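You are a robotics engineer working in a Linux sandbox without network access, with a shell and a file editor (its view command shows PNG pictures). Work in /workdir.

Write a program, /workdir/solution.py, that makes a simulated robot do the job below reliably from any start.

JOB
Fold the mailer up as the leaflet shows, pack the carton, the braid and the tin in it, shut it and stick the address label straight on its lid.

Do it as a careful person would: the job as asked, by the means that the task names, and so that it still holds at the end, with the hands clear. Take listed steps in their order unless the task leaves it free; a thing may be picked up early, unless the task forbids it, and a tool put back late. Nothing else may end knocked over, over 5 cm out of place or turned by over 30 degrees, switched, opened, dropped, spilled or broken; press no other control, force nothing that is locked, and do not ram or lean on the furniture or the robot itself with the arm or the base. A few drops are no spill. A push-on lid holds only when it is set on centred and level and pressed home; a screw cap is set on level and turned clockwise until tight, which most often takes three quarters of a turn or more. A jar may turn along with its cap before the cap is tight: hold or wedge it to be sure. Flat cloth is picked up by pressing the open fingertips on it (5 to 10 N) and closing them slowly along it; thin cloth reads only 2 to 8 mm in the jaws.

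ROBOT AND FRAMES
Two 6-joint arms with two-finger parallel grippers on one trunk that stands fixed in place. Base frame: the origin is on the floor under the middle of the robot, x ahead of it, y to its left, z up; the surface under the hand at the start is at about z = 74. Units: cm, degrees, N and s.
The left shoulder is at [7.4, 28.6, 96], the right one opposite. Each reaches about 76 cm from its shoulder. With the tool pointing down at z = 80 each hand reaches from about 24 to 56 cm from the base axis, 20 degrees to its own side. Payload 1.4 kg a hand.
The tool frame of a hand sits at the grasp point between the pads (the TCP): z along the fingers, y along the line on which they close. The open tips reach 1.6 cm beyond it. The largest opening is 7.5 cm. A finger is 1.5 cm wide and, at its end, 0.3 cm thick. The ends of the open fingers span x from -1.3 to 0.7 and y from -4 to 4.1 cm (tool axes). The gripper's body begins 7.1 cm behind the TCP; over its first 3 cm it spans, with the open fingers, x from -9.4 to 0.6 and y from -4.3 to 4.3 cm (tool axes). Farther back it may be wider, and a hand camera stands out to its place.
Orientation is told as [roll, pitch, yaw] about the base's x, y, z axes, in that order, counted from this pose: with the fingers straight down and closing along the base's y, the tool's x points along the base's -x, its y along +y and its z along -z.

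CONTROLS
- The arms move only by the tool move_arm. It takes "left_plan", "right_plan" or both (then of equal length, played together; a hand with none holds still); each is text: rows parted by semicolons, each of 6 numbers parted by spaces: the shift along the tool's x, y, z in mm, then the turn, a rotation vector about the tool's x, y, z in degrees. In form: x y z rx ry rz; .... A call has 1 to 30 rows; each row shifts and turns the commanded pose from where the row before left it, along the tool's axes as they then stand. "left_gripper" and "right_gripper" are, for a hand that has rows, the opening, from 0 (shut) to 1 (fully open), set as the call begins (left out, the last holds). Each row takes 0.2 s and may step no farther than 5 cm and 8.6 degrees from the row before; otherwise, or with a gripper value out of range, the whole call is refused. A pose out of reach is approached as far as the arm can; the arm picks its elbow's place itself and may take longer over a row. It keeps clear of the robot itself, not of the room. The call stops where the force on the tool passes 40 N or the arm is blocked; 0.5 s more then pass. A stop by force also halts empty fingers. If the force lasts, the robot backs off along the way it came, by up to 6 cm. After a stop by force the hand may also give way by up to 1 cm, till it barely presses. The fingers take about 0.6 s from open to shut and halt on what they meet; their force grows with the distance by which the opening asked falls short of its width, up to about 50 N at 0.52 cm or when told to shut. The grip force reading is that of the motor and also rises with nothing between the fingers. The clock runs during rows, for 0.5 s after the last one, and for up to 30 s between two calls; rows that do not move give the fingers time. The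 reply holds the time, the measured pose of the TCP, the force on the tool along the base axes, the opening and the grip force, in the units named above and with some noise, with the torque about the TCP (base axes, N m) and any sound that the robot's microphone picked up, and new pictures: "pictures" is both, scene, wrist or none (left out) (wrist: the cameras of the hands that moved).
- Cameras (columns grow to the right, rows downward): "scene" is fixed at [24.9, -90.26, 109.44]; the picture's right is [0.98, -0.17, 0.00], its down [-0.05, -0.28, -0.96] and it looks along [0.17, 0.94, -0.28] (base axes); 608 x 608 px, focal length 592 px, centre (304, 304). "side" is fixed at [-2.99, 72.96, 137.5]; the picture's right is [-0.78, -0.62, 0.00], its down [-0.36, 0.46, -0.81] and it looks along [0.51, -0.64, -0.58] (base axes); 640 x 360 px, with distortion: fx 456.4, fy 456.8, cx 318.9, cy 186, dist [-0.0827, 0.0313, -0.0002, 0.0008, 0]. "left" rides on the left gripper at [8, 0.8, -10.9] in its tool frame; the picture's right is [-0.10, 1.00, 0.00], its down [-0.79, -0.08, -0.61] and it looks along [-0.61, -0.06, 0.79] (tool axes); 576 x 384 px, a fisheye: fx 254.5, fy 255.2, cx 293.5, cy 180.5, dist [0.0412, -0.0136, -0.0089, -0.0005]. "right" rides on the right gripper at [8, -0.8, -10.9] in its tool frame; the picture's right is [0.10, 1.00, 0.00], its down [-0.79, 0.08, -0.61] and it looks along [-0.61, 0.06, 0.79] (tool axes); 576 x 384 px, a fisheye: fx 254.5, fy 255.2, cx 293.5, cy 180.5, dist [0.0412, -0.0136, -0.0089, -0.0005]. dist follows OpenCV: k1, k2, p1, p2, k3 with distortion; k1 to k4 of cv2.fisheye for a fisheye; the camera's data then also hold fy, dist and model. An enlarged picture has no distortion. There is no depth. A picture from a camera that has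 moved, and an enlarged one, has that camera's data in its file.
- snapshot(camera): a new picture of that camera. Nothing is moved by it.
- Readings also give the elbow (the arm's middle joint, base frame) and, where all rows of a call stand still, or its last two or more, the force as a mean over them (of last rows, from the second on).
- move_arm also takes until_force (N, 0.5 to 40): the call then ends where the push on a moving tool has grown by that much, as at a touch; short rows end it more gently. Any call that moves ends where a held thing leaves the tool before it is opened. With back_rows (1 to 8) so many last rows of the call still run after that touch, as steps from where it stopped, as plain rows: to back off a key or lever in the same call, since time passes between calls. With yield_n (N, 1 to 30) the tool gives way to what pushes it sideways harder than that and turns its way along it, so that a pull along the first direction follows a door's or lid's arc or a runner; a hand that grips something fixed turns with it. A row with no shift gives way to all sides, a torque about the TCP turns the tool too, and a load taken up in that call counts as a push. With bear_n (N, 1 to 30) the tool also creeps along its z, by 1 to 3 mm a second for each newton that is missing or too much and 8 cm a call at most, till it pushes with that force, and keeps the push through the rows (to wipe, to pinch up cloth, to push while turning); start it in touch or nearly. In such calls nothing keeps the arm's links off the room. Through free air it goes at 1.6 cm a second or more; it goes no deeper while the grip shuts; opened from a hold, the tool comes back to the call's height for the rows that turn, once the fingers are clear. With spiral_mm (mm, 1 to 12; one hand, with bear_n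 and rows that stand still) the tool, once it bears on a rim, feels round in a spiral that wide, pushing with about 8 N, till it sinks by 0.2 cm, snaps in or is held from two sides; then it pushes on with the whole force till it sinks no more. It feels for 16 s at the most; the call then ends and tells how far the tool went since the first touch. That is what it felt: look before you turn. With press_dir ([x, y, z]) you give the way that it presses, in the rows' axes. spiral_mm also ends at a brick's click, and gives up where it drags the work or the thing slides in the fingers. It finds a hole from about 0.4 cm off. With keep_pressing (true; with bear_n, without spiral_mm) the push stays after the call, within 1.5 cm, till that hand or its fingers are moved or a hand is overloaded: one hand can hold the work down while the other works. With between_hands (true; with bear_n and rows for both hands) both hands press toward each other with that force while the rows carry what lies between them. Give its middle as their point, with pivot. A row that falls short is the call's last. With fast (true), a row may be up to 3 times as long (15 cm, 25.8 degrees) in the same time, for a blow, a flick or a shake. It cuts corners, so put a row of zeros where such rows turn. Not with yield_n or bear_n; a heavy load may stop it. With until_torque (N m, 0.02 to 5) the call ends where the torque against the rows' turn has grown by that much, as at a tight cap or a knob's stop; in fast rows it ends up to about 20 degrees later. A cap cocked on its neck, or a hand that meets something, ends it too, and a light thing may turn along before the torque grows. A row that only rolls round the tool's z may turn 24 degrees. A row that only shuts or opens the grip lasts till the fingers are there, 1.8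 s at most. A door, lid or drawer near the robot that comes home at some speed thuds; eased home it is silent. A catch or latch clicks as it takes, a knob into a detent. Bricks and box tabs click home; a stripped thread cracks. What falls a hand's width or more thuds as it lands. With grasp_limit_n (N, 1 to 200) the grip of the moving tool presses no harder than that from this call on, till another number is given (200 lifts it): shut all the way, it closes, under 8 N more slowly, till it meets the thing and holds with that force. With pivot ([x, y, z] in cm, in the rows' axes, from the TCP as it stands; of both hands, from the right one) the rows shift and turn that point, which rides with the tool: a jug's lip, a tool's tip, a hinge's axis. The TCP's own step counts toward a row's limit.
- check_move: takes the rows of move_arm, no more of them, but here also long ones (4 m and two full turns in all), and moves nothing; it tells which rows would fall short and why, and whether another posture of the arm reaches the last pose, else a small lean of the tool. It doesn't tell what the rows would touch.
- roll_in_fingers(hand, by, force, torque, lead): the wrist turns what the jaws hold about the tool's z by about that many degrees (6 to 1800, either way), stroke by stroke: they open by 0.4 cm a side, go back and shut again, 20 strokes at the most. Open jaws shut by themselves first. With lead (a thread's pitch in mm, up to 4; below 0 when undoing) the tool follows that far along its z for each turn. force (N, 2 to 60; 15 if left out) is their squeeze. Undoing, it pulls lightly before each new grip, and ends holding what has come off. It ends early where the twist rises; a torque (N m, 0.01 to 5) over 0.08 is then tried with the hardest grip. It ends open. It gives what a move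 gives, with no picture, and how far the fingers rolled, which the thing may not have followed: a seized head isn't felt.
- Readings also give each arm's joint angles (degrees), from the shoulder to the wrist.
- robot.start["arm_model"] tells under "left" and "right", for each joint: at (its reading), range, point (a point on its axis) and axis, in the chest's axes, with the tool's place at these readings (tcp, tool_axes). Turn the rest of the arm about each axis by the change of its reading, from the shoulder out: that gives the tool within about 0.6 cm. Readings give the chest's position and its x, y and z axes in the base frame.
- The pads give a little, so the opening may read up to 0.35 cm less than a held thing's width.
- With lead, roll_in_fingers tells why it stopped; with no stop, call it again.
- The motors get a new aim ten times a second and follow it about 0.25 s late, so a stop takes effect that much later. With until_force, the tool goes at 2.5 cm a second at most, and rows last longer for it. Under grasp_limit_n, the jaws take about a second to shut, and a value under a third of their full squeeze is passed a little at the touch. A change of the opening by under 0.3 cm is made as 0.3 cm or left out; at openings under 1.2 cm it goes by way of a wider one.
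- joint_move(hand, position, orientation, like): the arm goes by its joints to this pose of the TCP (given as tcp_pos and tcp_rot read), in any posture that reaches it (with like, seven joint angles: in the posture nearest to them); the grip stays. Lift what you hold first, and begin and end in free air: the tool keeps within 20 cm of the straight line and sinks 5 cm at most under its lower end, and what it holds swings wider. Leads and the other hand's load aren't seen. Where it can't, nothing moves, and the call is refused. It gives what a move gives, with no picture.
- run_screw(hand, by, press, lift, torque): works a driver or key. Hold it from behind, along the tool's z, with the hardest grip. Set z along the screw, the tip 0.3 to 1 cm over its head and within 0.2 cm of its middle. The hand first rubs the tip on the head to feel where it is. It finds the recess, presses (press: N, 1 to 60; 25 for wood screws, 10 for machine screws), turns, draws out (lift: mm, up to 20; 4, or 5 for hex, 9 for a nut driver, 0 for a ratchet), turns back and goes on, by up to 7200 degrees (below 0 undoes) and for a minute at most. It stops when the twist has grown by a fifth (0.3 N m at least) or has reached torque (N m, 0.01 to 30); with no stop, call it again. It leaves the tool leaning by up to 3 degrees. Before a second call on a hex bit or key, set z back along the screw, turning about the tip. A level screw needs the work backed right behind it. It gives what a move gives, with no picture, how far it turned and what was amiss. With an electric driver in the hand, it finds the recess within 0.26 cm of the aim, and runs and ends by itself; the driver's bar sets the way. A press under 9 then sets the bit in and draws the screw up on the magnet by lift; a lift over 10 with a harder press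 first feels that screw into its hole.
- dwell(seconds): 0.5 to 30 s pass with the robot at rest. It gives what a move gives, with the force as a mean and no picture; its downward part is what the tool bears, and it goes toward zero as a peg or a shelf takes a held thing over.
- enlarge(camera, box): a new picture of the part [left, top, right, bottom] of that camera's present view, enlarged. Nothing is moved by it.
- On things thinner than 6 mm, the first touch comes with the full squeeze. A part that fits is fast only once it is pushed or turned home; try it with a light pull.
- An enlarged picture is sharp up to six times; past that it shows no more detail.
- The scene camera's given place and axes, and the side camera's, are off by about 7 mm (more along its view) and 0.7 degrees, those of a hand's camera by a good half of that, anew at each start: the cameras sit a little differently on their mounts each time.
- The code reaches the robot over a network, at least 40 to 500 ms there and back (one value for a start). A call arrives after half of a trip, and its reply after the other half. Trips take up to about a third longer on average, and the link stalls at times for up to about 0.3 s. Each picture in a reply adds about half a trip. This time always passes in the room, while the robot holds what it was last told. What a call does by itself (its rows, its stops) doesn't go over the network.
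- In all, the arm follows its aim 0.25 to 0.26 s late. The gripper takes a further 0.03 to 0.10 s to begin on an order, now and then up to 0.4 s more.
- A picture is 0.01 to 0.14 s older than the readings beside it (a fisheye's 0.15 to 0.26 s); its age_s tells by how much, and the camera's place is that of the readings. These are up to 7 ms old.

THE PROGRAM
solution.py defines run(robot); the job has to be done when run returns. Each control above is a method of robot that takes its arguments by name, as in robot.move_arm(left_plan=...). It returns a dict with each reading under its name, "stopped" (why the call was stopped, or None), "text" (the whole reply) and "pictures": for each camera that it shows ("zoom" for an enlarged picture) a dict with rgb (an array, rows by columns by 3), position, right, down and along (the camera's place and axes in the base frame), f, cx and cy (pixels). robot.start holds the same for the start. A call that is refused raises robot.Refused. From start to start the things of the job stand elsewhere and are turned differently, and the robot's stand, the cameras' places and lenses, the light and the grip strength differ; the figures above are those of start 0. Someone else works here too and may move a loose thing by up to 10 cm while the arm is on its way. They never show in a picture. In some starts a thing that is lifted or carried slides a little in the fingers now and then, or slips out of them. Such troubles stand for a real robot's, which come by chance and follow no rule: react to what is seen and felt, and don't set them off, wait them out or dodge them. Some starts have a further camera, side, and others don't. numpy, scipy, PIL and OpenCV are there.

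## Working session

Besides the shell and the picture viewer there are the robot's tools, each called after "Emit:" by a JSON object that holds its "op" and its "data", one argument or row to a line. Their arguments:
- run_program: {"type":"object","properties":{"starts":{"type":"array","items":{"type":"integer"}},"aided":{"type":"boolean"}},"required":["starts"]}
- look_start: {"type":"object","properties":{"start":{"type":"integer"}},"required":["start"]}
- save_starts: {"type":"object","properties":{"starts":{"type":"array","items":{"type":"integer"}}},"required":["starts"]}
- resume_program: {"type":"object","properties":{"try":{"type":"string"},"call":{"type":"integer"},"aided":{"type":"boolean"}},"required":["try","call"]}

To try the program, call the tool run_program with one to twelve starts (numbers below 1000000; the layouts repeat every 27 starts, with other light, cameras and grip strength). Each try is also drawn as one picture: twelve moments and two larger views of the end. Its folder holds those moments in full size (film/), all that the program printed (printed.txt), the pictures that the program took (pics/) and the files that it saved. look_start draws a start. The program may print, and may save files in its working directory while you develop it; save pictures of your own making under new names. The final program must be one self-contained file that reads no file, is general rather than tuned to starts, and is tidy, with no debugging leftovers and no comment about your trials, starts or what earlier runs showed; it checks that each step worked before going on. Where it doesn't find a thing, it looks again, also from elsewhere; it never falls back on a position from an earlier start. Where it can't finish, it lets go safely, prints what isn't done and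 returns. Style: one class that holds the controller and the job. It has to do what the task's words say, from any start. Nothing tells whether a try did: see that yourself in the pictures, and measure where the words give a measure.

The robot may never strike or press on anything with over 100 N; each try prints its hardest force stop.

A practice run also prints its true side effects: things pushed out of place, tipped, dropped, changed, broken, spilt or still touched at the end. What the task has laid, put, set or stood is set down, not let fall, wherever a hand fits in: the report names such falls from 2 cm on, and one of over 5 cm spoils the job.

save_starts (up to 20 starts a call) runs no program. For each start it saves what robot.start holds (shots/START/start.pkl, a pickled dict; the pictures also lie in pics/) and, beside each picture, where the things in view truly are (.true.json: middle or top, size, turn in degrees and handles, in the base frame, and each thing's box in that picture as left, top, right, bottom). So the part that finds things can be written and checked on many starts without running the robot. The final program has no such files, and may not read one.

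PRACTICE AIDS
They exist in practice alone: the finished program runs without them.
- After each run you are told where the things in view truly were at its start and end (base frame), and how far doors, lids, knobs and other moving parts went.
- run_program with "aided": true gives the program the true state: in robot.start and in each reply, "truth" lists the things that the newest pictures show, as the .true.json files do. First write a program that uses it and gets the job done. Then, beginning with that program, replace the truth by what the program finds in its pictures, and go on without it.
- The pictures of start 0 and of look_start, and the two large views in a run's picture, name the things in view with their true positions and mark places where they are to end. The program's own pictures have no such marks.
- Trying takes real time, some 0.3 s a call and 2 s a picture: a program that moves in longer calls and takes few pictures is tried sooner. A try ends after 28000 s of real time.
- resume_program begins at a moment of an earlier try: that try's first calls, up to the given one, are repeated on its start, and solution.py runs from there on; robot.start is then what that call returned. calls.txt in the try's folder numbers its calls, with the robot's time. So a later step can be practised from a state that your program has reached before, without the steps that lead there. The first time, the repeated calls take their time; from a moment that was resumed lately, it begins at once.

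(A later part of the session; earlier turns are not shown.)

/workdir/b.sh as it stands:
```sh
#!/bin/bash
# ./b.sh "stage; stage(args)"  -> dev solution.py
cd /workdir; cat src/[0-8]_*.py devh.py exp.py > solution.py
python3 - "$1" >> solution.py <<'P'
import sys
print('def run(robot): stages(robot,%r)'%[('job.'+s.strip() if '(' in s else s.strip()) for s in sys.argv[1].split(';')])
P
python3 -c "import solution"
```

```bash
cd /workdir && ./b.sh "$(cat stages1.txt)" && sed -n 330,551p src/0_head.py
```

```text
    return best[1]


def mount_from_fingers(view):
    """How far a hand camera sits from its given place, from the outline of the open fingers."""
    points = []
    for a, b, out, count in FINGER_EDGES:
        for p in np.linspace(a, b, count):
            finger = np.array([p, p + .05 * unit(np.subtract(b, a)), p + .05 * np.array(out)])
            points += [finger, finger * [1, -1, 1]]
    tcp, axes = view['tool']
    view = dict(view, position=axes.T @ (view['position'] - tcp), axes=view['axes'] @ axes)
    change, known, seen = fit_edges(lambda x: [(nudged(view, x), np.array(points))], [-view['light']], [.35] * 6,
                                    (14, 10, 5, 3, 2.5), 12)
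    return change, known, seen.mean()


def own_hand(view):
    """The pixels in which a hand camera sees its own gripper."""
    tcp, axes = view['tool']
    mask = np.zeros(view['light'].shape, np.uint8)
    finger = np.array([(.7, 0, TIP), (-.6, 0, TIP), (.7, .6, 0), (-9.4, 0, -5.2), (-9.4, 1.5, -6.3), (.7, 2.3, -5.3),
                       (.7, 0, -6.3)]) + V * view['gap'] / 2
    palm = np.array([(x, y, z) for x in (.7, -9.4) for y in (-6, 0, 6) for z in (-6.3, -12)])
    for part in (finger, finger * [1, -1, 1], palm):
        cv2.fillConvexPoly(mask, cv2.convexHull(project(view, tcp + part @ axes.T).astype(np.int32)), 1)
    return cv2.dilate(mask, np.ones((13, 13))) > 0


def off_table(view):
    """The pixels whose line of sight passes down on the robot's side of the table's plain top."""
    rows, columns = np.indices(view['light'].shape)
    x, y = (columns - view['cx']) / view['f'], (rows - view['cy']) / view['f']
    radius = np.hypot(x, y) + 1e-9
    angle = radius / (1 + view['dist'][0] * radius ** 2)
    ray = np.dstack([x, y, radius / np.tan(angle)]) @ view['axes']
    ahead, _, height = view['position'] - (view['edge'], 0, TABLE)
    return (ray[..., 2] < 0) & (height * ray[..., 0] < ahead * ray[..., 2])


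def card_evidence(view):
    """Per pixel +1 for card, -1 for table, and 0 where a hand, something dark or perhaps the floor is seen."""
    grey, card = view['browns']
    evidence = np.clip((view['brown'] - grey) / (card - grey) * 2 - 1, -1, np.where(off_table(view), 0, 1))
    return evidence * ((view['light'] > .3 * np.percentile(view['light'], 85)) & ~own_hand(view))


def table_edge(views, place):
    """The x from which on the table's top is plain."""
    counts = np.zeros((2, 20))
    for view in views:
        free = (cv2.dilate(cover(view, mailer_rims(place, {})), np.ones((9, 9))) == 0) & ~own_hand(view)
        counts += [np.nansum(top_view(view, np.float32(pixels), (15, -25), (20, 50), 1), 1)
                   for pixels in (free & (card_evidence(view) < -.5), free)]
    return 16 + max(np.flatnonzero(counts[0] < .4 * counts[1]), default=0)


def likeliest(views, place, angles, name, candidates):
    """The angle of one crease that best explains where the pictures show card."""
    evidence = [card_evidence(view) for view in views]
    scores = [sum((cover(view, rims) * seen).sum() for view, seen in zip(views, evidence))
              for rims in (mailer_rims(place, {**angles, name: angle}) for angle in candidates)]
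    return candidates[int(np.argmax(scores))]


def agreement(views, evidence, place, angles):
    """How well the mailer's outline parts card from table in the pictures: 1 is a perfect match."""
    rims, band, sums = mailer_rims(place, angles), np.ones((21, 21)), np.zeros((2, 2))
    for view, seen in zip(views, evidence):
        mask = cover(view, rims)
        for total, zone in zip(sums, (mask - cv2.erode(mask, band), cv2.dilate(mask, band) - mask)):
            total += (zone * seen).sum(), (zone * np.abs(seen)).sum()
    return (sums[:, 0] / (sums[:, 1] + 50)) @ [.5, -.5]


def likeliest_place(views, evidence, place, angles):
    """The place within a hand's breadth of this one at which the mailer best covers the card that is seen."""
    def score(place):
        rims = mailer_rims(place, angles)
        return sum((cover(view, rims) * seen).sum() for view, seen in zip(views, evidence))

    rough = max((place + (3 * i - 12, 3 * j - 12, 0) for i, j in np.ndindex(9, 9)), key=score)
    return rough + climb(lambda x: score(rough + x), [1.5, 1.5, 6])


def table_colour(view, place):
    """The colour of the table round the flat blank."""
    blank = cover(view, mailer_rims(place, {}))
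    ring = cv2.dilate(blank, np.ones((25, 25))) > cv2.dilate(blank, np.ones((7, 7)))
    return np.median(view['rgb'][ring & (view['light'] > .4 * np.percentile(view['light'], 85))], 0)


def slate_things(views, place):
    """The outlines, on the table, of the slate-blue things: the tray and the label feeder."""
    origin, shape, step = np.array([17, -70]), (120, 280), .5
    blue = dark = plain = 0
    for view in views:
        rgb = np.where(own_hand(view)[..., None], np.nan, cv2.blur(view['rgb'], (3, 3)))
        colour = top_view(view, rgb, origin, shape, step, .5) / table_colour(view, place)
        light = colour.mean(-1)
        bluish = (colour[..., 2] > 1.1 * colour[..., 0]) & (light > .15) & (light < .9)
        blue, dark, plain = blue + bluish, dark + (light < .3), plain + (~bluish & (light > .45))
    mask = cv2.morphologyEx((blue > plain).astype(np.uint8), cv2.MORPH_OPEN, np.ones((3, 3)))
    mask = cv2.morphologyEx(cv2.dilate(mask, np.ones((17, 17))) & (blue + dark > plain), cv2.MORPH_OPEN, np.ones((3, 3)))
    mask = cv2.morphologyEx(mask, cv2.MORPH_CLOSE, np.ones((5, 5)))
    outlines = cv2.findContours(mask, cv2.RETR_EXTERNAL, cv2.CHAIN_APPROX_SIMPLE)[0]
    hulls = [cv2.convexHull(outline)[:, 0, ::-1] * step + origin for outline in outlines]
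    return [hull for hull in hulls if 40 < cv2.contourArea(hull.astype(np.float32)) < 700]


def rectangle(size):
    return np.array([(-1, -1), (1, -1), (1, 1), (-1, 1)]) * size[:2] / 2


def best_place(evidence, origin, step, size, yaws, border=.8):
    """The place (x, y, yaw) at which a rectangle best covers a top view's evidence, and its share of a perfect match."""
    half, best = int((np.hypot(*size[:2]) / 2 + border) / step) + 2, (-np.inf, None)
    for yaw in yaws:
        inner, outer = (cv2.fillPoly(np.zeros((2 * half + 1,) * 2, np.uint8),
                                     [np.int32(8 * (rectangle(size + more) @ spin(Z * yaw)[:2, :2].T / step + half)[:, ::-1])],
                                     1, cv2.LINE_8, 3).astype(np.float32) for more in (0, 2 * border))
        template = inner / inner.sum() - (outer - inner) / (outer - inner).sum()
        _, score, _, (column, row) = cv2.minMaxLoc(cv2.matchTemplate(np.float32(evidence), template, cv2.TM_CCORR))
        if score > best[0]:
            best = score, np.array([origin[0] + (row + half) * step, origin[1] + (column + half) * step, yaw])
    return best[1], best[0]


def fit_white(view, points_at, spread, reaches):
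    """Fits the numbers x so that points_at(x) run round something white; also gives the share of them that fits."""
    field, view = np.nan_to_num(whiteness(view)), dict(view, light=np.float32(~own_hand(view)))

    def wanted(x):
        return sample(view['light'], project(view, points_at(x)[:, :1]), 0)[:, 0] > .5

    x, _, seen = fit_edges(lambda x: [(view, points_at(x))], [field], spread, reaches, .12, wanted)
    return x, seen.sum() / max(wanted(x).sum(), len(seen) * .6)


def whiteness(view):
    return np.log(np.where(own_hand(view), np.nan, view['rgb'][..., 2] + 10)).astype(np.float32)


def find_label(view, near, height, reach=16):
    """The place of the white label, lying level at this height, and how surely it is seen."""
    def points_at(x):
        origin, axes = frame_of(place + x)
        return origin + height * Z + rim(rectangle(LABEL), .3) @ axes.T

    corner, step = np.asarray(near[:2]) - reach, .2
    top = top_view(view, whiteness(view), corner, (10 * reach, 10 * reach), step, height)
    place, contrast = best_place(np.nan_to_num(top - np.nanmedian(top)), corner, step, LABEL, range(-150, -29, 3))
    change, share = fit_white(view, points_at, [1, 1, 8], (8, 5, 3))
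    return place + change, share * (contrast > .2)


def find_held_label(view, tip, axes):
    """How far the label that hangs from a fingertip has slid out and turned, and how surely it is seen."""
    def points_at(x):
        return tip + (points @ spin(Z * x[2]).T + x[[0, 1, 3]]) @ (axes @ spin(U * x[4])).T

    points = rim(rectangle(LABEL) + (0, LABEL[1] / 2 - LABEL_GRIP), .3)
    points = points[points[:, 0, 1] > 1]
    x, share = fit_white(view, points_at, [.6, .6, 6, .3, 4], (12, 8, 5, 3))
    return x[1:3], share


def climb(score, steps):
    """The numbers near zero with the best score, found in ever smaller steps."""
    x, best = np.zeros(len(steps)), score(np.zeros(len(steps)))
    for share in (1, 1, .5, .5, .25, .25, .12):
        for step in np.r_[np.diag(steps), -np.diag(steps)] * share:
            while step.any() and (value := score(x + step)) > best:
                x, best = x + step, value
    return x


def good_evidence(view, name, card=None):
    """Per pixel +1 for the colour of one of the goods, -1 for any other, and 0 on the camera's own hand.

    `card` marks pixels that mostly show card, if that is what the thing lies on.
    """
    _, mixes, level = GOODS[name]
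    value = (view['rgb'] @ np.float32(mixes).T).min(-1) / (view['rgb'].sum(-1) + 30)
    if card is not None:
        value -= .75 * max(0, np.median(value[card]))
    return cv2.morphologyEx(np.clip(2 * value / level - 2, -1, 1), cv2.MORPH_CLOSE, np.ones((7, 7))) * ~own_hand(view)


def good_cover(view, name, place, floor, sides=True, more=0):
    """The pixels that one of the goods covers, with its sides or with its top alone."""
    size, turns, (origin, axes) = GOODS[name][0] + more, np.arange(0, 360, 20), frame_of(place)
    top = rim(np.c_[cos(turns), sin(turns)] * size[:2] / 2 if name == 'tin' else rectangle(size), .7)[:, 0]
    points = np.r_[top + THICK * Z, top * [1, size[2] / size[1], 1]] if sides else top + THICK * Z
    hull = cv2.convexHull(np.int32(np.clip(project(view, origin + floor * Z + points @ axes.T), -2000, 2000) * 8))
    return cv2.fillConvexPoly(np.zeros(view['light'].shape, np.uint8), hull, 1, cv2.LINE_8, 3) > 0


def find_good(view, evidence, name, floor=TRAY, near=False):
    """Place and height of one of the goods, and the share of it that shows its colour.

    The height is the given one unless the thing is near enough for its size to tell.
    """
    def score(place, floor):
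        glare = evidence[good_cover(view, name, place, floor, False)].clip(-1, 0).sum()
        return evidence[good_cover(view, name, place, floor)].sum() - .6 * glare

    def raised(x):
        return place + x[:3] + x[3] * np.r_[sight[:2] / sight[2], 0], floor + x[3]

    origin, step, turn = np.array([14, -72]), .4, 0 if name == 'tin' else 5
    top = np.nan_to_num(top_view(view, evidence, origin, (160, 260), step, floor + THICK * .7), nan=-1)
    rough = best_place(top, origin, step, GOODS[name][0], range(-180, 0, 10) if turn else [0])[0]
    place = max((first + climb(lambda x: score(first + x, floor), [.4, .4, turn]) for first in (rough, rough + 18 * turn * Z)),
                key=lambda place: score(place, floor))
    inner, outer = (good_cover(view, name, place, floor, True, more) for more in (0, 1.5))
    share = (evidence[inner].clip(0).sum() - evidence[outer & ~inner].clip(0).sum()) / max(inner.sum(), 50)
    if near:
        sight = np.r_[place[:2], TABLE + floor + THICK * .7] - view['position']
        change = climb(lambda x: score(*raised(x)), [.3, .3, .6 * turn, .4])
        place, floor = raised(np.r_[change[:3], np.clip(change[3] + .15, -.8, .4)])
    return place, floor, share
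```

```bash
cd /workdir && sed -n 1,135p src/1_core.py
```

```text
class Trouble(Exception):
    """A step did not work."""


class Blocked(Trouble):
    """A move was stopped on its way."""


class MailerJob:
    """Controls the two arms and does the job."""

    def __init__(self, robot):
        self.robot, self.reply = robot, robot.start
        chest = np.array(robot.start['chest position'])
        self.arms = {}
        for hand in HANDS:
            model = robot.start['arm_model'][hand]
            self.arms[hand] = {
                'at': np.array(model['at'])[JOINTS], 'range': np.array(model['range'])[JOINTS],
                'points': np.array(model['point'])[JOINTS] + chest, 'axes': unit(np.array(model['axis'])[JOINTS]),
                'tcp': np.array(model['tcp']) + chest,
                'tool': Rotation.from_matrix(np.array(model['tool_axes']).T).as_matrix()}
        self.errors = {hand: USUAL_ERRORS.copy() for hand in HANDS}
        self.command = {hand: self.reading(hand) for hand in HANDS}
        self.aim = {hand: self.where(hand) for hand in HANDS}
        self.doubts = {hand: [] for hand in HANDS}
        self.sightings, self.mounts, self.browns = [], [], {}
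        self.place = np.array([0, 0, -90.])
        self.angles = {}
        self.clicks = self.edge = 0
        self.pinned = self.holding = self.carrying = self.tray = self.feeder = self.working_place = None

    # ------------------------------------------------------------ arms

    def forward(self, hand, joints):
        """The tool's pose, and the joints' axes and places, at these joint angles."""
        arm, turn, shift, axes, points = self.arms[hand], np.eye(3), np.zeros(3), [], []
        for axis, point, angle in zip(arm['axes'], arm['points'], joints - arm['at']):
            axes.append(turn @ axis)
            points.append(turn @ point + shift)
            turn = turn @ spin(axis * angle)
            shift = points[-1] - turn @ point
        return turn @ arm['tcp'] + shift, turn @ arm['tool'], np.array(axes), np.array(points)

    def inverse(self, hand, tcp, tool, joints=None, margin=1):
        """Joint angles for a pose, and by how much they miss it."""
        arm = self.arms[hand]
        joints = np.array([0, 20, 80, 80, 90, 0.]) if joints is None else joints
        for _ in range(60):
            now, now_tool, axes, points = self.forward(hand, joints)
            miss = np.r_[tcp - now, 20 * np.radians(spin_of(tool @ now_tool.T))]
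            if np.linalg.norm(miss) < .005:
                break
            slope = np.r_[np.cross(axes, now - points).T, 20 * axes.T]
            step = np.degrees(np.linalg.solve(slope.T @ slope + .5 * np.eye(6), slope.T @ miss))
            step *= min(1, 20 / np.abs(step).max())
            joints = np.clip(joints + step, arm['range'][:, 0] + margin, arm['range'][:, 1] - margin)
        return joints, np.linalg.norm(miss)

    def weight_on(self, hand, joints):
        """The torques (N m) that the arm's own weight puts on its joints."""
        tcp, tool, axes, points = self.forward(hand, joints)
        masses = np.array([0, 1.2, 1, .4, .4, .7])
        centres = np.array([points[0], points[1:3].mean(0), points[2:4].mean(0), points[4], points[4],
                            tcp - 12 * tool[:, 2]])
        return np.array([axes[i] @ np.cross(masses[i:] @ (centres[i:] - points[i]), -.098 * Z) for i in range(6)])

    @staticmethod
    def deflection(errors, torques):
        """How far the joints truly stand from their readings under these torques."""
        return errors[:6] + np.r_[0, errors[12:], 0] * torques

    def reading(self, hand):
        turn = Rotation.from_euler('xyz', self.reply[f'{hand}_tcp_rot'], degrees=True).as_matrix()
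        return np.array(self.reply[f'{hand}_tcp_pos']), turn * [-1, 1, -1]

    def joints(self, hand):
        return self.inverse(hand, *self.reading(hand), np.array(self.reply[f'{hand}_joint angles'])[JOINTS], 0)[0]

    def where(self, hand):
        """The tool's true pose in the base frame."""
        joints = self.joints(hand)
        joints = joints + self.deflection(self.errors[hand], self.weight_on(hand, joints))
        return self.forward(hand, joints)[:2] + (np.zeros(6),)

    def to_base(self, target, place=None):
        origin, axes = frame_of(self.place if place is None else place)
        return origin + axes @ target[0], axes @ target[1], (target[2].reshape(2, 3) @ axes.T).ravel()

    def to_mailer(self, target):
        origin, axes = frame_of(self.place)
        return axes.T @ (target[0] - origin), axes.T @ target[1], (target[2].reshape(2, 3) @ axes).ravel()

    def leeway(self, hand, targets, place=None):
        """The least room (cm) that the arm has in these poses, 3 degrees of a joint's range counting as 1 cm."""
        joints, least = None, np.inf
        for target in targets:
            tcp, tool, _ = self.to_base(target, place)
            joints, miss = self.inverse(hand, tcp, tool, joints, 0)
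            if miss > .1:
                return -miss
            centres = np.r_[tcp + HAND_BALLS[:, :3] @ tool.T, self.forward(hand, joints)[3][3:5]]
            rooms = [np.linalg.norm(np.maximum(0, np.abs(centres - BEAM[0]) - BEAM[1]), axis=1), centres[:, 2] - TABLE]
            if self.feeder is not None:
                outside = [-cv2.pointPolygonTest(np.float32(self.feeder), tuple(centre[:2]), True) for centre in centres]
                rooms.append(np.hypot(np.maximum(0, outside), np.maximum(0, centres[:, 2] - TABLE - FEEDER)))
            least = min(least, (np.array(rooms) - np.r_[HAND_BALLS[:, 3], 3.5, 3.5]).min() + 1.5,
                        np.abs(self.arms[hand]['range'].T - joints).min() / 3)
        return least

    def reaches(self, hand, targets, place=None):
        """Whether the arm reaches these poses with its joints well inside their ranges."""
        joints = None
        for target in targets:
            joints, miss = self.inverse(hand, *self.to_base(target, place)[:2], joints, 6)
            if miss > .1:
                return False
        return True

    def least_pitch(self, hand, targets_at, pitches, place=None):
        """The first of the pitches at which the arm reaches all of targets_at(pitch)."""
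        for pitch in pitches:
            if self.reaches(hand, targets_at(pitch), place):
                return pitch
        raise Trouble(f'the {hand} hand cannot reach its work')

    def hover(self, hand, point, axes, place=None):
        """A pose in the air that leans toward the hand's shoulder as far as it must to be reached."""
        origin, frame = frame_of(self.place if place is None else place)
        lean = unit(np.cross(Z, (self.arms[hand]['points'][0] - origin) @ frame - point))
        tilt = self.least_pitch(hand, lambda tilt: [pose(point, spin(lean * tilt) @ axes)], [*range(0, 61, 5), -10, -20], place)
        return pose(point, spin(lean * tilt) @ axes)
```

```bash
cd /workdir && cat src/2_drag.py src/3_fold.py
```

```text
    # ------------------------------------------------------------ placing the blank

    def look_around(self):
        """Brings the hands over the table and takes the first pictures."""
        def station(x, y, z, axes):
            return {hand: self.to_base(pose((SIDE[hand] * y, x, z), axes(hand)), (0, 0, -90)) for hand in HANDS}

        stations = [station(30, 13, 25, across),
                    station(36, 20, 20, lambda hand: along(hand, 0, 10)),
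                    station(33, 24, 21, lambda hand: across(hand, 0, -8))]
        ways = {}
        for hand in HANDS:
            now, goal = self.joints(hand), self.inverse(hand, *stations[0][hand][:2])[0]
            ways[hand] = [self.forward(hand, now + (goal - now) * t)[:2] + (np.zeros(6),) for t in (.25, .5, .75)]
        self.drive(ways, step=4)
        for _ in range(2):
            views = self.survey(stations)
            things, self.edge = slate_things(views, self.place), table_edge(views, self.place)
            self.log('== edge', self.edge)
            sides = [[thing for thing in things if g * (thing[:, 1].mean() - self.place[1]) > 15] for g in (-1, 1)]
            if all(sides):
                self.tray, self.feeder = (min(side, key=lambda thing: np.linalg.norm(thing.mean(0) - self.place[:2]))
                                          for side in sides)
                return
            stations = [station(32, 16, 27, across), station(38, 30, 24, lambda hand: across(hand, 0, -8))]
        raise Trouble('the tray and the label feeder were not both found')

    def crowding(self, places, outline):
        """By how much points (u + iv) of the mailer, at each of these places, come too near the tray and the feeder."""
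        spots = (places[..., :2] @ [1, 1j])[..., None] + np.exp(1j * np.radians(places[..., 2:])) * outline
        rows, columns = np.clip(spots.real * 4, 0, 399).astype(int), np.clip(spots.imag * 4 + 300, 0, 599).astype(int)
        total = 0
        for thing, room in ((self.tray, 1), (self.feeder, 2)):
            inside = cv2.fillPoly(np.zeros((400, 600), np.uint8), [np.int32(thing[:, ::-1] * 4 + [300, 0])], 1)
            distance = (ndimage.distance_transform_edt(1 - inside) - ndimage.distance_transform_edt(inside)) / 4
            total = total + np.maximum(0, room - distance[rows, columns].min(-1)) ** 1.5
        return total

    def free_place(self, outline, x, y):
        """A place near (x, y), square to the robot, at which these points of the mailer have room."""
        places = np.stack(np.meshgrid(x + np.arange(-.5, 2.1, .5), np.arange(-16, 16.1, .5), np.arange(-100, -79, 2.5)), -1)
        cost = 12 * self.crowding(places, outline) + np.abs(places - [x, y, -90]) @ [3, 1, .7]
        return places.reshape(-1, 3)[cost.argmin()]

    def sliding_path(self, goal):
        """Places through which the blank gets to the goal without sweeping anything aside."""
        detours = np.stack(np.meshgrid(np.arange(-8, 7, 2), np.arange(-8, 9, 2), [-.35, 0, .35]), -1).reshape(-1, 3)
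        vias = (self.place + goal) / 2 + detours * [1, 1, goal[2] - self.place[2]]
        paths = np.concatenate([np.linspace(self.place, vias, 7, axis=1), np.linspace(vias, goal, 7, axis=1)[:, 1:]], 1)
        cost = 10 * self.crowding(paths, BLANK).sum(1) + np.abs(detours) @ [1, 1, 6] + 5 * np.maximum(0, 33 - vias[:, 0])
        return paths[cost.argmin(), ::3]

    def press_points(self, path):
        """Two points of the blank, one for each hand, that stay in easy reach all along the path."""
        card = np.zeros((200, 200), np.uint8)
        for name, panel in PANELS.items():
            if self.angles.get(name, 0) < 10:
                cv2.fillPoly(card, [np.int32(np.array(panel[3])[:, ::-1] * 3 + 100)], 1)
        card, best = cv2.erode(card, np.ones((9, 9))), (np.inf, None)
        for u, v, slant in np.ndindex(7, 6, 7):
            line = spin(Z * (10 * slant - 30 - 90 - (path[0, 2] + path[-1, 2]) / 2))[:, 0]
            points = {hand: np.array([2 * u - 6, 2 * v - 6, CARD]) + SIDE[hand] * 9.5 * line for hand in HANDS}
            if all(card[tuple(np.int32(point[:2] * 3 + 100))] for point in points.values()):
                cost = .1 * np.hypot(2 * u - 6, 2 * v - 9) + .3 * abs(slant - 3)
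                for hand, point in points.items():
                    spots = np.array([origin + axes @ point for origin, axes in map(frame_of, path)])
                    far = np.linalg.norm(spots[:, :2] - self.arms[hand]['points'][0, :2], axis=1).max()
                    cost += max(0, far - 46) ** 1.5 / 2 + 2 * max(0, 30 - spots[:, 0].min())
                best = min(best, (cost, points), key=lambda choice: choice[0])
        return best[1]

    def slide(self, path):
        """Drags the flat blank along a path with a fingertip of each hand."""
        square, ways = (0, 0, -90), {}
        for hand, point in self.press_points(path).items():
            spots = [spin(Z * 90) @ (origin + axes @ point - TABLE * Z) for origin, axes in map(frame_of, path)]

            def at(k, up=0, push=(0, 0, 0), hand=hand, spots=spots):
                pitch = self.least_pitch(hand, lambda p: [pose(spots[k] + z * Z, across(hand, 12, p)) for z in (0, 6)],
                                         range(0, 46, 5), square)
                return self.to_base(pose(spots[k] + up * Z, across(hand, 12, pitch), tip_for(pitch), push), square)

            pulls = [7 * step / max(.4, np.linalg.norm(step)) - 8 * Z for step in np.diff(spots, axis=0)]
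            last = len(spots) - 1
            ways[hand] = ([at(0, 7), at(0, 1)], [at(0, -.2), at(0, -.1, -8 * Z), at(0, -.1, pulls[0])],
                          [at(k + 1, -.1, pull) for k, pull in enumerate(pulls)],
                          [at(last, -.1, -8 * Z), at(last, .3), at(last, 1), at(last, 8)])
        for k, (step, hold) in enumerate(((3, 0), (.4, 0), (1, 1), (3, 0))):
            self.drive({hand: ways[hand][k] for hand in HANDS}, {hand: 0 for hand in HANDS}, step, hold)

    def station(self, u, v, z, axes):
        return {hand: self.to_base(pose((SIDE[hand] * u, v, z), axes(hand))) for hand in HANDS}

    def square_up(self):
        """Brings the blank to its working place and calibrates the arms there."""
        elbow_room = [u + 1j * v for u in (-23, 19) for v in range(-10, 17, 2)]
        goal = self.free_place(np.r_[BLANK, elbow_room], np.clip(39, self.place[0] - 12, self.place[0] + 6), 0)
        near, slack = np.array([1, 1, 3]), np.array([.4, .4, 4])
        for attempt in range(7):
            if (np.abs(goal - self.place) < near * (1 + (attempt > 3))).all():
                self.survey([self.station(15, -4, 11, lambda hand: along(hand, 0, 15)),
                             self.station(9, -6, 12, lambda hand: along(hand, 25, -5)),
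                             self.station(12, -1, 10, lambda hand: across(hand, 35, 0)),
                             self.station(10, 2, 12, lambda hand: across(hand, 10, 25))])
                if (np.abs(goal - self.place) < 2.5 * near).all():
                    self.working_place = self.place
                    return
            self.slide(self.sliding_path(goal + np.clip(goal - self.place, -slack, slack)))
            self.place = goal
            self.survey([self.station(11, -6, 17, lambda hand: across(hand, 5, -5))])
        raise Trouble('the blank would not slide to its working place')

    def keep_square(self):
        """Brings the blank back if it has left its working place."""
        if (np.abs(self.place - self.working_place) > [2, 3, 8]).any():
            self.drive({hand: self.swing(hand, self.aside(hand)) for hand in HANDS})
            self.square_up()

    # ------------------------------------------------------------ folding the box

    def measure(self, hands, name, candidates):
        """Looks at one crease and gives its angle."""
        views = [self.view(hand) for hand in hands]
        for _ in range(2):
            self.angles[name] = likeliest(views, self.place, self.angles, name, candidates)
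            self.find_mailer(views, [name])
        return self.angles[name]

    def astray(self, hand):
        """How far the hand is from where it was sent."""
        return np.linalg.norm(self.where(hand)[0] - self.aim[hand][0])

    def bite(self, hand, at, edge, gap, top=40, force=12):
        """Catches a flat flap's edge with a finger pad and bends it up far enough to stay off the table."""
        self.go(hand, at(0, edge + .45, 8, up=9), grip=gap)
        for _ in range(3):
            self.go(hand, at(0, edge + .45, 8, up=1.2))
            self.go(hand, at(0, edge + .45, 8), at(0, edge + .45, 8, down=12), step=.3)
            self.work(hand, at(0, edge, 8, inward=force, down=9), step=.3, hold=1)
            self.work(hand, at(0, edge, 8, inward=force, down=1),
                      *[at(a, edge, 8, inward=force, onward=3) for a in range(10, top + 1, 10)])
            caught = self.astray(hand) < 2.2
            self.work(hand, at(top, edge, 8, inward=3, onward=3), at(top - 4, edge + 1.2, 8), at(15, edge + 1.2, 15))
            if caught:
                break

    def crease_back_ear(self, hand):
        """Folds a back ear right over, so that it springs back to stand upright."""
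        g, v, edge, gap, name = SIDE[hand], 7.5, 4.65, 4.5, f'{hand} back ear'

        def path(pitch):
            return arc((g * EAR, v, 0), g * U, across(hand, 0, pitch), gap, tip_for(pitch)[0])

        def corners(pitch):
            return [path(pitch)(0, edge, 8), path(pitch)(0, edge, 8, up=9), path(pitch)(90, edge, 28)]

        for _ in range(5):
            self.keep_square()
            at = path(self.least_pitch(hand, corners, range(5, 41, 5)))
            self.pin(OTHER[hand], -g * 2.5, v)
            if self.angles.get(name, 0) < 12:
                self.bite(hand, at, edge, gap)
            else:
                self.go(hand, at(15, edge + 1.2, 20, up=8), at(15, edge + 1.2, 20), grip=gap)
            self.go(hand, at(3, edge + .7, 28), at(6, edge - .4, 28), *[at(a, edge - .8, 28) for a in (20, 35, 50)],
                    *[at(a, edge - 1.1, 28 + (a - 65) / 12, up=.15) for a in range(65, 166, 20)],
                    at(180, edge - 1.1, 37, down=3, up=.6), step=1, hold=2)
            self.peek(hand)
            self.go(hand, *[at(a, edge - .5, 30, up=.3) for a in (150, 120, 90, 65)], at(65, edge + 4, 20), step=2)
            self.unpin()
            if self.measure(HANDS, name, range(0, 111, 5)) > 65:
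                return
        raise Trouble(f'the {name} would not fold')

    def park(self, hand, axes, u=18, v=-3, z=14, grip=None):
        self.go(hand, pose((SIDE[hand] * u, v, z), axes), grip=grip)

    def stand_front_wall(self):
        """Folds the front wall well over toward the base, so that it springs back to stand nearly upright."""
        edge, gap = LID - WALL, 4.5
        first, at = (arc((u, -WALL, 0), -V, along('right', 30), gap, .7) for u in (3, 6))
        for _ in range(4):
            self.keep_square()
            self.drive({'right': self.swing('right', pose((18, -3, 14), across('right', 10)))})
            self.park('right', along('right'), v=-9)
            self.pin('left', 1.5, 0, 30)
            self.bite('right', first, edge, gap, 30, 15)
            self.unpin(3)
            self.pin('left', -4, 2.5, 15, above=3)
            self.work('right', at(10, edge + 1.2, 20), at(2, edge + .7, 20), at(2, edge - .4, 20),
                      *[at(a, edge - .9, 20, onward=4) for a in (12, 20, 35, 50, 70, 85, 100)],
                      *[at(a, edge - 1.2, 20 + (a - 100) / 4, onward=push) for a, push in ((115, 4), (130, 6), (145, 10))],
                      step=1, hold=1)
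            self.robot.dwell(seconds=20)
            self.peek('right')
            self.work('right', *[at(a, edge - 1, 20 + max(0, a - 100) / 4) for a in range(130, 54, -15)],
                      at(55, edge + 2.5, 10, up=4), step=2)
            self.unpin()
            if self.measure(HANDS, 'front', range(0, 91, 5)) > 60:
                self.park('left', across('left', 15))
                self.park('left', along('left', 22), 14, -8)
                return
        raise Trouble('the front wall would not fold')

    def on_front_wall(self, hand, u, z, push=(0, 0, 0)):
        """The pose in which the jaws straddle the front wall and hold it nearly upright."""
        turn = spin(U * 3)
        return pose(turn @ (SIDE[hand] * u, 0, z) - WALL * V, turn @ along(hand, 40), (-.6, 0, TIP), push)

    def crease_front_ear(self, hand):
        """While one hand holds the front wall, the other sweeps its ear inward and pinches it flat."""
        g, holder, gap, radius, turn = SIDE[hand], OTHER[hand], 4.8, 3.3, spin(U * 3)

        def at(angle, up=0):
            return pose(turn @ (g * (EAR + radius * cos(angle)), radius * sin(angle), 3) + (0, -WALL, up),
                        turn @ along(hand, np.interp(angle, (-35, 60), (22, 40))), (-.6, -g * gap / 2, TIP))

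        hold, pinch = self.on_front_wall(holder, 3, 4.5), self.on_front_wall(hand, 5.8, 3)
        self.move({holder: [self.on_front_wall(holder, 3, 11)], hand: [lifted(at(-35, 8), -2 * V)]}, {holder: 4, hand: gap})
        self.go(holder, hold)
        self.go(holder, hold, grip=0, hold=4, grasp_limit_n=40)
        self.move({holder: [self.on_front_wall(holder, 3, 4.5, -7 * Z)], hand: [lifted(at(-35), -2 * V)]}, step=1.5)
        self.go(hand, *[at(a) for a in range(-30, 136, 15)], step=1)
        self.go(hand, pinch, grip=0, hold=4, step=.5, grasp_limit_n=25)
        self.robot.dwell(seconds=1.5)
        self.go(hand, pinch, *[at(a) for a in range(135, 59, -15)], at(60, 8), grip=gap, step=1.5)
        self.go(holder, hold)
        self.go(holder, hold, hold, hold, self.on_front_wall(holder, 3, 11), grip=3)
        self.angles[f'{hand} front ear'] = 94
        self.look(HANDS, ['front', f'{hand} front ear'])

    def on_back_ear(self, hand, angle, pitch, down=0, back=0):
        """The pose in which the jaws straddle a back ear while the back wall stands at this angle."""
        axes = across(hand, 0, pitch)
        return pose(spin(U * angle) @ (SIDE[hand] * EAR, 4.6, 2.8) + (0, WALL, CARD / 2) - back * axes[:, 2], axes,
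                    (0, 0, 0), -down * Z)

    def take_by_ear(self, hand, angle, pitch):
        """Pinches a back ear while the back wall stands at this angle."""
        for gap in (3, 4.5, 6):
            self.go(hand, *[self.on_back_ear(hand, angle, pitch, back=back) for back in (7, 3)], grip=gap)
            self.go(hand, self.on_back_ear(hand, angle, pitch), step=1)
            self.go(hand, self.on_back_ear(hand, angle, pitch), grip=0, hold=4, grasp_limit_n=200)
            if .08 < self.gap(hand) < .7:
                return
            self.go(hand, *[self.on_back_ear(hand, angle, pitch, back=back) for back in (0, 0, 0, 9)], grip=gap)
            self.angles['back'] = angle
            self.look([hand], [f'{hand} back ear'])
        raise Trouble(f'the {hand} back ear was missed')

    def raise_back_wall(self):
        """Turns the back wall upright by its ears, hand over hand; the left hand then keeps it there."""
        self.move({hand: [pose((SIDE[hand] * 14, -4, 16), along(hand)), pose((SIDE[hand] * 13, 0, 15), across(hand, 0, 10))]
                   for hand in HANDS})
        angle, before = 0, None
        for hand, until in (('left', 36), ('right', 72), ('left', 89)):
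            first = self.least_pitch(hand, lambda p: [self.on_back_ear(hand, angle, p, back=b) for b in (0, 6)],
                                     range(45 - until + angle, 46, 3))
            self.take_by_ear(hand, angle, first)
            if before:
                self.go(OTHER[hand], before(), before(), before(), before(back=7), grip=3)
            self.go(hand, *[self.on_back_ear(hand, a, first + a - angle, 3) for a in np.linspace(angle, until, 5)], step=1)
            self.peek(hand)
            before = lambda back=0, state=(hand, until, first + until - angle): self.on_back_ear(*state, back=back)
            angle = until
        self.holding = 'left', before()
        self.hold(9)
        self.angles.update(back=87, lid=0)
        self.go('right', self.aside('right'))
        self.look(['right'], ['lid'])

    def held(self, down, roll=0, inward=0):
        """The holding hand's pose when it presses the box down or rolls it up on its own side."""
        hand, (tcp, axes, _) = self.holding
        edge, turn = SIDE[hand] * OUTER * U, spin(V * SIDE[hand] * roll)
        return edge + turn @ (tcp - edge), turn @ axes, np.r_[-SIDE[hand] * inward, 0, -down, 0, 0, 0]

    def hold(self, down, roll=0):
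        self.go(self.holding[0], self.held(down, roll), step=1)

    def let_go(self, hand, *onward, gap=3):
        """Opens the jaws where they are, lifts them off the wall that they held and goes on."""
        here = lifted(self.to_mailer(self.aim[hand]), 0)
        self.go(hand, here)
        self.go(hand, here, here, here, lifted(here, (0, -1.5, 8.5)), *onward, grip=gap, step=2.5)

    def on_side(self, hand, u, z, tilt=0, gap=0):
        """The pose with the inner fingertip at a point, leaning back far enough to clear the lid."""
        return pose((SIDE[hand] * u, .4, z), across(hand, tilt, 32), (0, SIDE[hand] * gap / 2, TIP))

    def round_side(self, hand, z, angle, radius, *rest):
        """The same, with the point given by its angle and radius from a crease of the outer wall."""
        return self.on_side(hand, OUTER + radius * cos(angle), z + radius * sin(angle), *rest)

    def roll_side(self, hand):
        """Gets under a side strip while the other hand tips the box, and stands it up against the ears."""
        holder, gap = OTHER[hand], 5.4

        def at(*place):
            return self.round_side(hand, *place)

        self.move({hand: [self.on_side(hand, 20, 13, 25), self.on_side(hand, 26, 8, 40)],
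                   holder: [self.held(3), self.held(2, 8)]}, {hand: 0})
        self.go(hand, self.on_side(hand, 26, 2.6, 45), self.on_side(hand, 22.4, 2.6, 45), step=1.5)
        self.move({hand: [at(0, 14, 13, 45)], holder: [self.held(3), self.held(12)]}, step=1)
        self.go(hand, *[at(0, a, 13, 45) for a in (22, 33, 45)], step=1.5)
        self.peek(hand)
        self.go(hand, at(0, 50, 12.8, 40, gap), grip=gap, step=1)
        self.go(hand, at(0, 65, 12.5, 38, gap), at(0, 80, 11.5, 35, gap), at(0, 87, 10.5, 35, gap), step=1.5)
        self.move({hand: [at(HEIGHT, *place, gap) for place in ((100, 3.1, 35), (120, 3.3, 32), (140, 3.7, 27))],
                   holder: [self.held(12, 0, push) for push in (3, 5, 4)]}, step=1)
        self.angles.update({f'{hand} outer': 90, f'{hand} top': 34, f'{hand} inner': 12})
        self.locate([self.view(hand)], ['lid'])

    def seat_tab(self, hand):
        """Rolls the inner wall down between the open jaws and pinches it until its tab is in the slot."""
        gap = 5.4

        def palm(up, down=0):
            return pose((SIDE[hand] * 9.2, -4.4, HEIGHT + .35 + up), across(hand, 0, 41), (.6, 0, -7.1), -down * Z)

        self.move({hand: [self.on_side(hand, 4.6, 7.5, 13, gap)], OTHER[hand]: [self.held(12)]}, step=1)
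        self.go(hand, *[self.on_side(hand, *place, gap) for place in ((4.5, 5.5, 5), (4.3, 3, 0), (4.3, 1.6, 0))], step=1)
        self.peek(hand)
        self.go(hand, self.on_side(hand, 6.7, 1.5, 0, 2.8), grip=2.8, hold=1, step=.7)
        self.go(hand, self.on_side(hand, 8.8, 1.5), grip=0, hold=5, grasp_limit_n=30)
        self.peek(hand)
        seated, clicks = self.gap(hand) < 1.3, self.clicks
        if seated:
            self.go(hand, self.on_side(hand, 8.9, 1.5), self.on_side(hand, 8.9, 1.5), palm(1), grip=2, step=1)
            up, push = self.press(hand, palm, 18)
            for limit in (12, 15, 12, 20):
                if self.clicks > clicks:
                    break
                self.go(hand, palm(up, push), grip=0, hold=8, grasp_limit_n=limit)
                self.peek(hand)
                self.go(hand, palm(up + .1, push), grip=2, hold=2)
        self.let_go(hand)
        return seated

    def press_side(self, hand):
        """Presses a rolled side wall home from above."""
        g = SIDE[hand]

        def top(up, down=0):
            return pose((g * 8.8, 0, HEIGHT + .15 + up), along(hand, 4, 8), push=-down * Z)

        self.go(hand, lifted(top(4), 2 * g * U), top(2), top(1.2), grip=0)
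        up, _ = self.press(hand, top, 22, .3)
        self.peek(hand)
        self.go(hand, top(up), top(3), lifted(top(5), 4 * g * U), pose((g * 13, -1.5, 13), across(hand, 0, 25)))

    def gather_side(self, hand):
        """Stands a side wall that has sprung back up again, with the open jaws round its top."""
        self.go(hand, self.on_side(hand, 17, 14, 45, OPENING), self.on_side(hand, 17, 9, 45, OPENING), grip=OPENING)
        self.move({hand: [self.on_side(hand, 4.4, 9.2, 45, OPENING)], OTHER[hand]: [self.held(12, 0, 4)]}, step=1.5)
        self.go(hand, self.on_side(hand, 5.1, 8.5, 35, 5.4), grip=5.4, step=.5)

    def lock_side(self, hand):
        """Rolls the inner wall in and presses it down until its tab clicks."""
        clicks = self.clicks
        self.move({hand: [self.on_side(hand, 5.4, 8.9, 20, 5.4)], OTHER[hand]: [self.held(12, 0, 2)]}, step=1)
        for attempt in range(5):
            try:
                if attempt:
                    self.gather_side(hand)
                if self.seat_tab(hand):
                    self.press_side(hand)
            except Blocked:
                self.hold(12)
                self.let_go(hand)
            if self.clicks > clicks:
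                self.angles.update({f'{hand} {name}': 90 for name in ('outer', 'top', 'inner')})
                return
        raise Trouble(f'the {hand} side wall would not lock')

    def take_by_side(self, hand):
        """Pinches a finished side wall."""
        grip = self.on_side(hand, 9, 3)
        self.go(hand, lifted(grip, (0, -1.5, 8)), grip=4)
        self.go(hand, grip, step=1.5)
        self.go(hand, grip, grip=0, hold=4, grasp_limit_n=200)
        self.holding = hand, grip

    def change_hands(self):
        """The right hand takes the box over and slides it to where the left strip has room."""
        self.take_by_side('right')
        self.let_go('left', self.aside('left'))
        self.angles.update(back=88, front=88)
        self.look(['left'], ['lid'])
        room = [u + 1j * v for u in range(-37, 13, 2) for v in range(-8, 7, 2)]
        self.shift_box(self.free_place(room, 38.5, 0))
        self.look(['left'], ['lid'])

    def shift_box(self, goal):
        """Slides the box over the table with the right hand, which holds it; the left one keeps beside it."""
        places = np.linspace(self.place, goal, 5)
        self.drive({'right': [self.to_base(self.held(0), place) for place in places],
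                    'left': [self.to_base(self.aside('left', place=place), place) for place in places]}, step=1.5, hold=2)
        self.place = np.array(goal, float)
```

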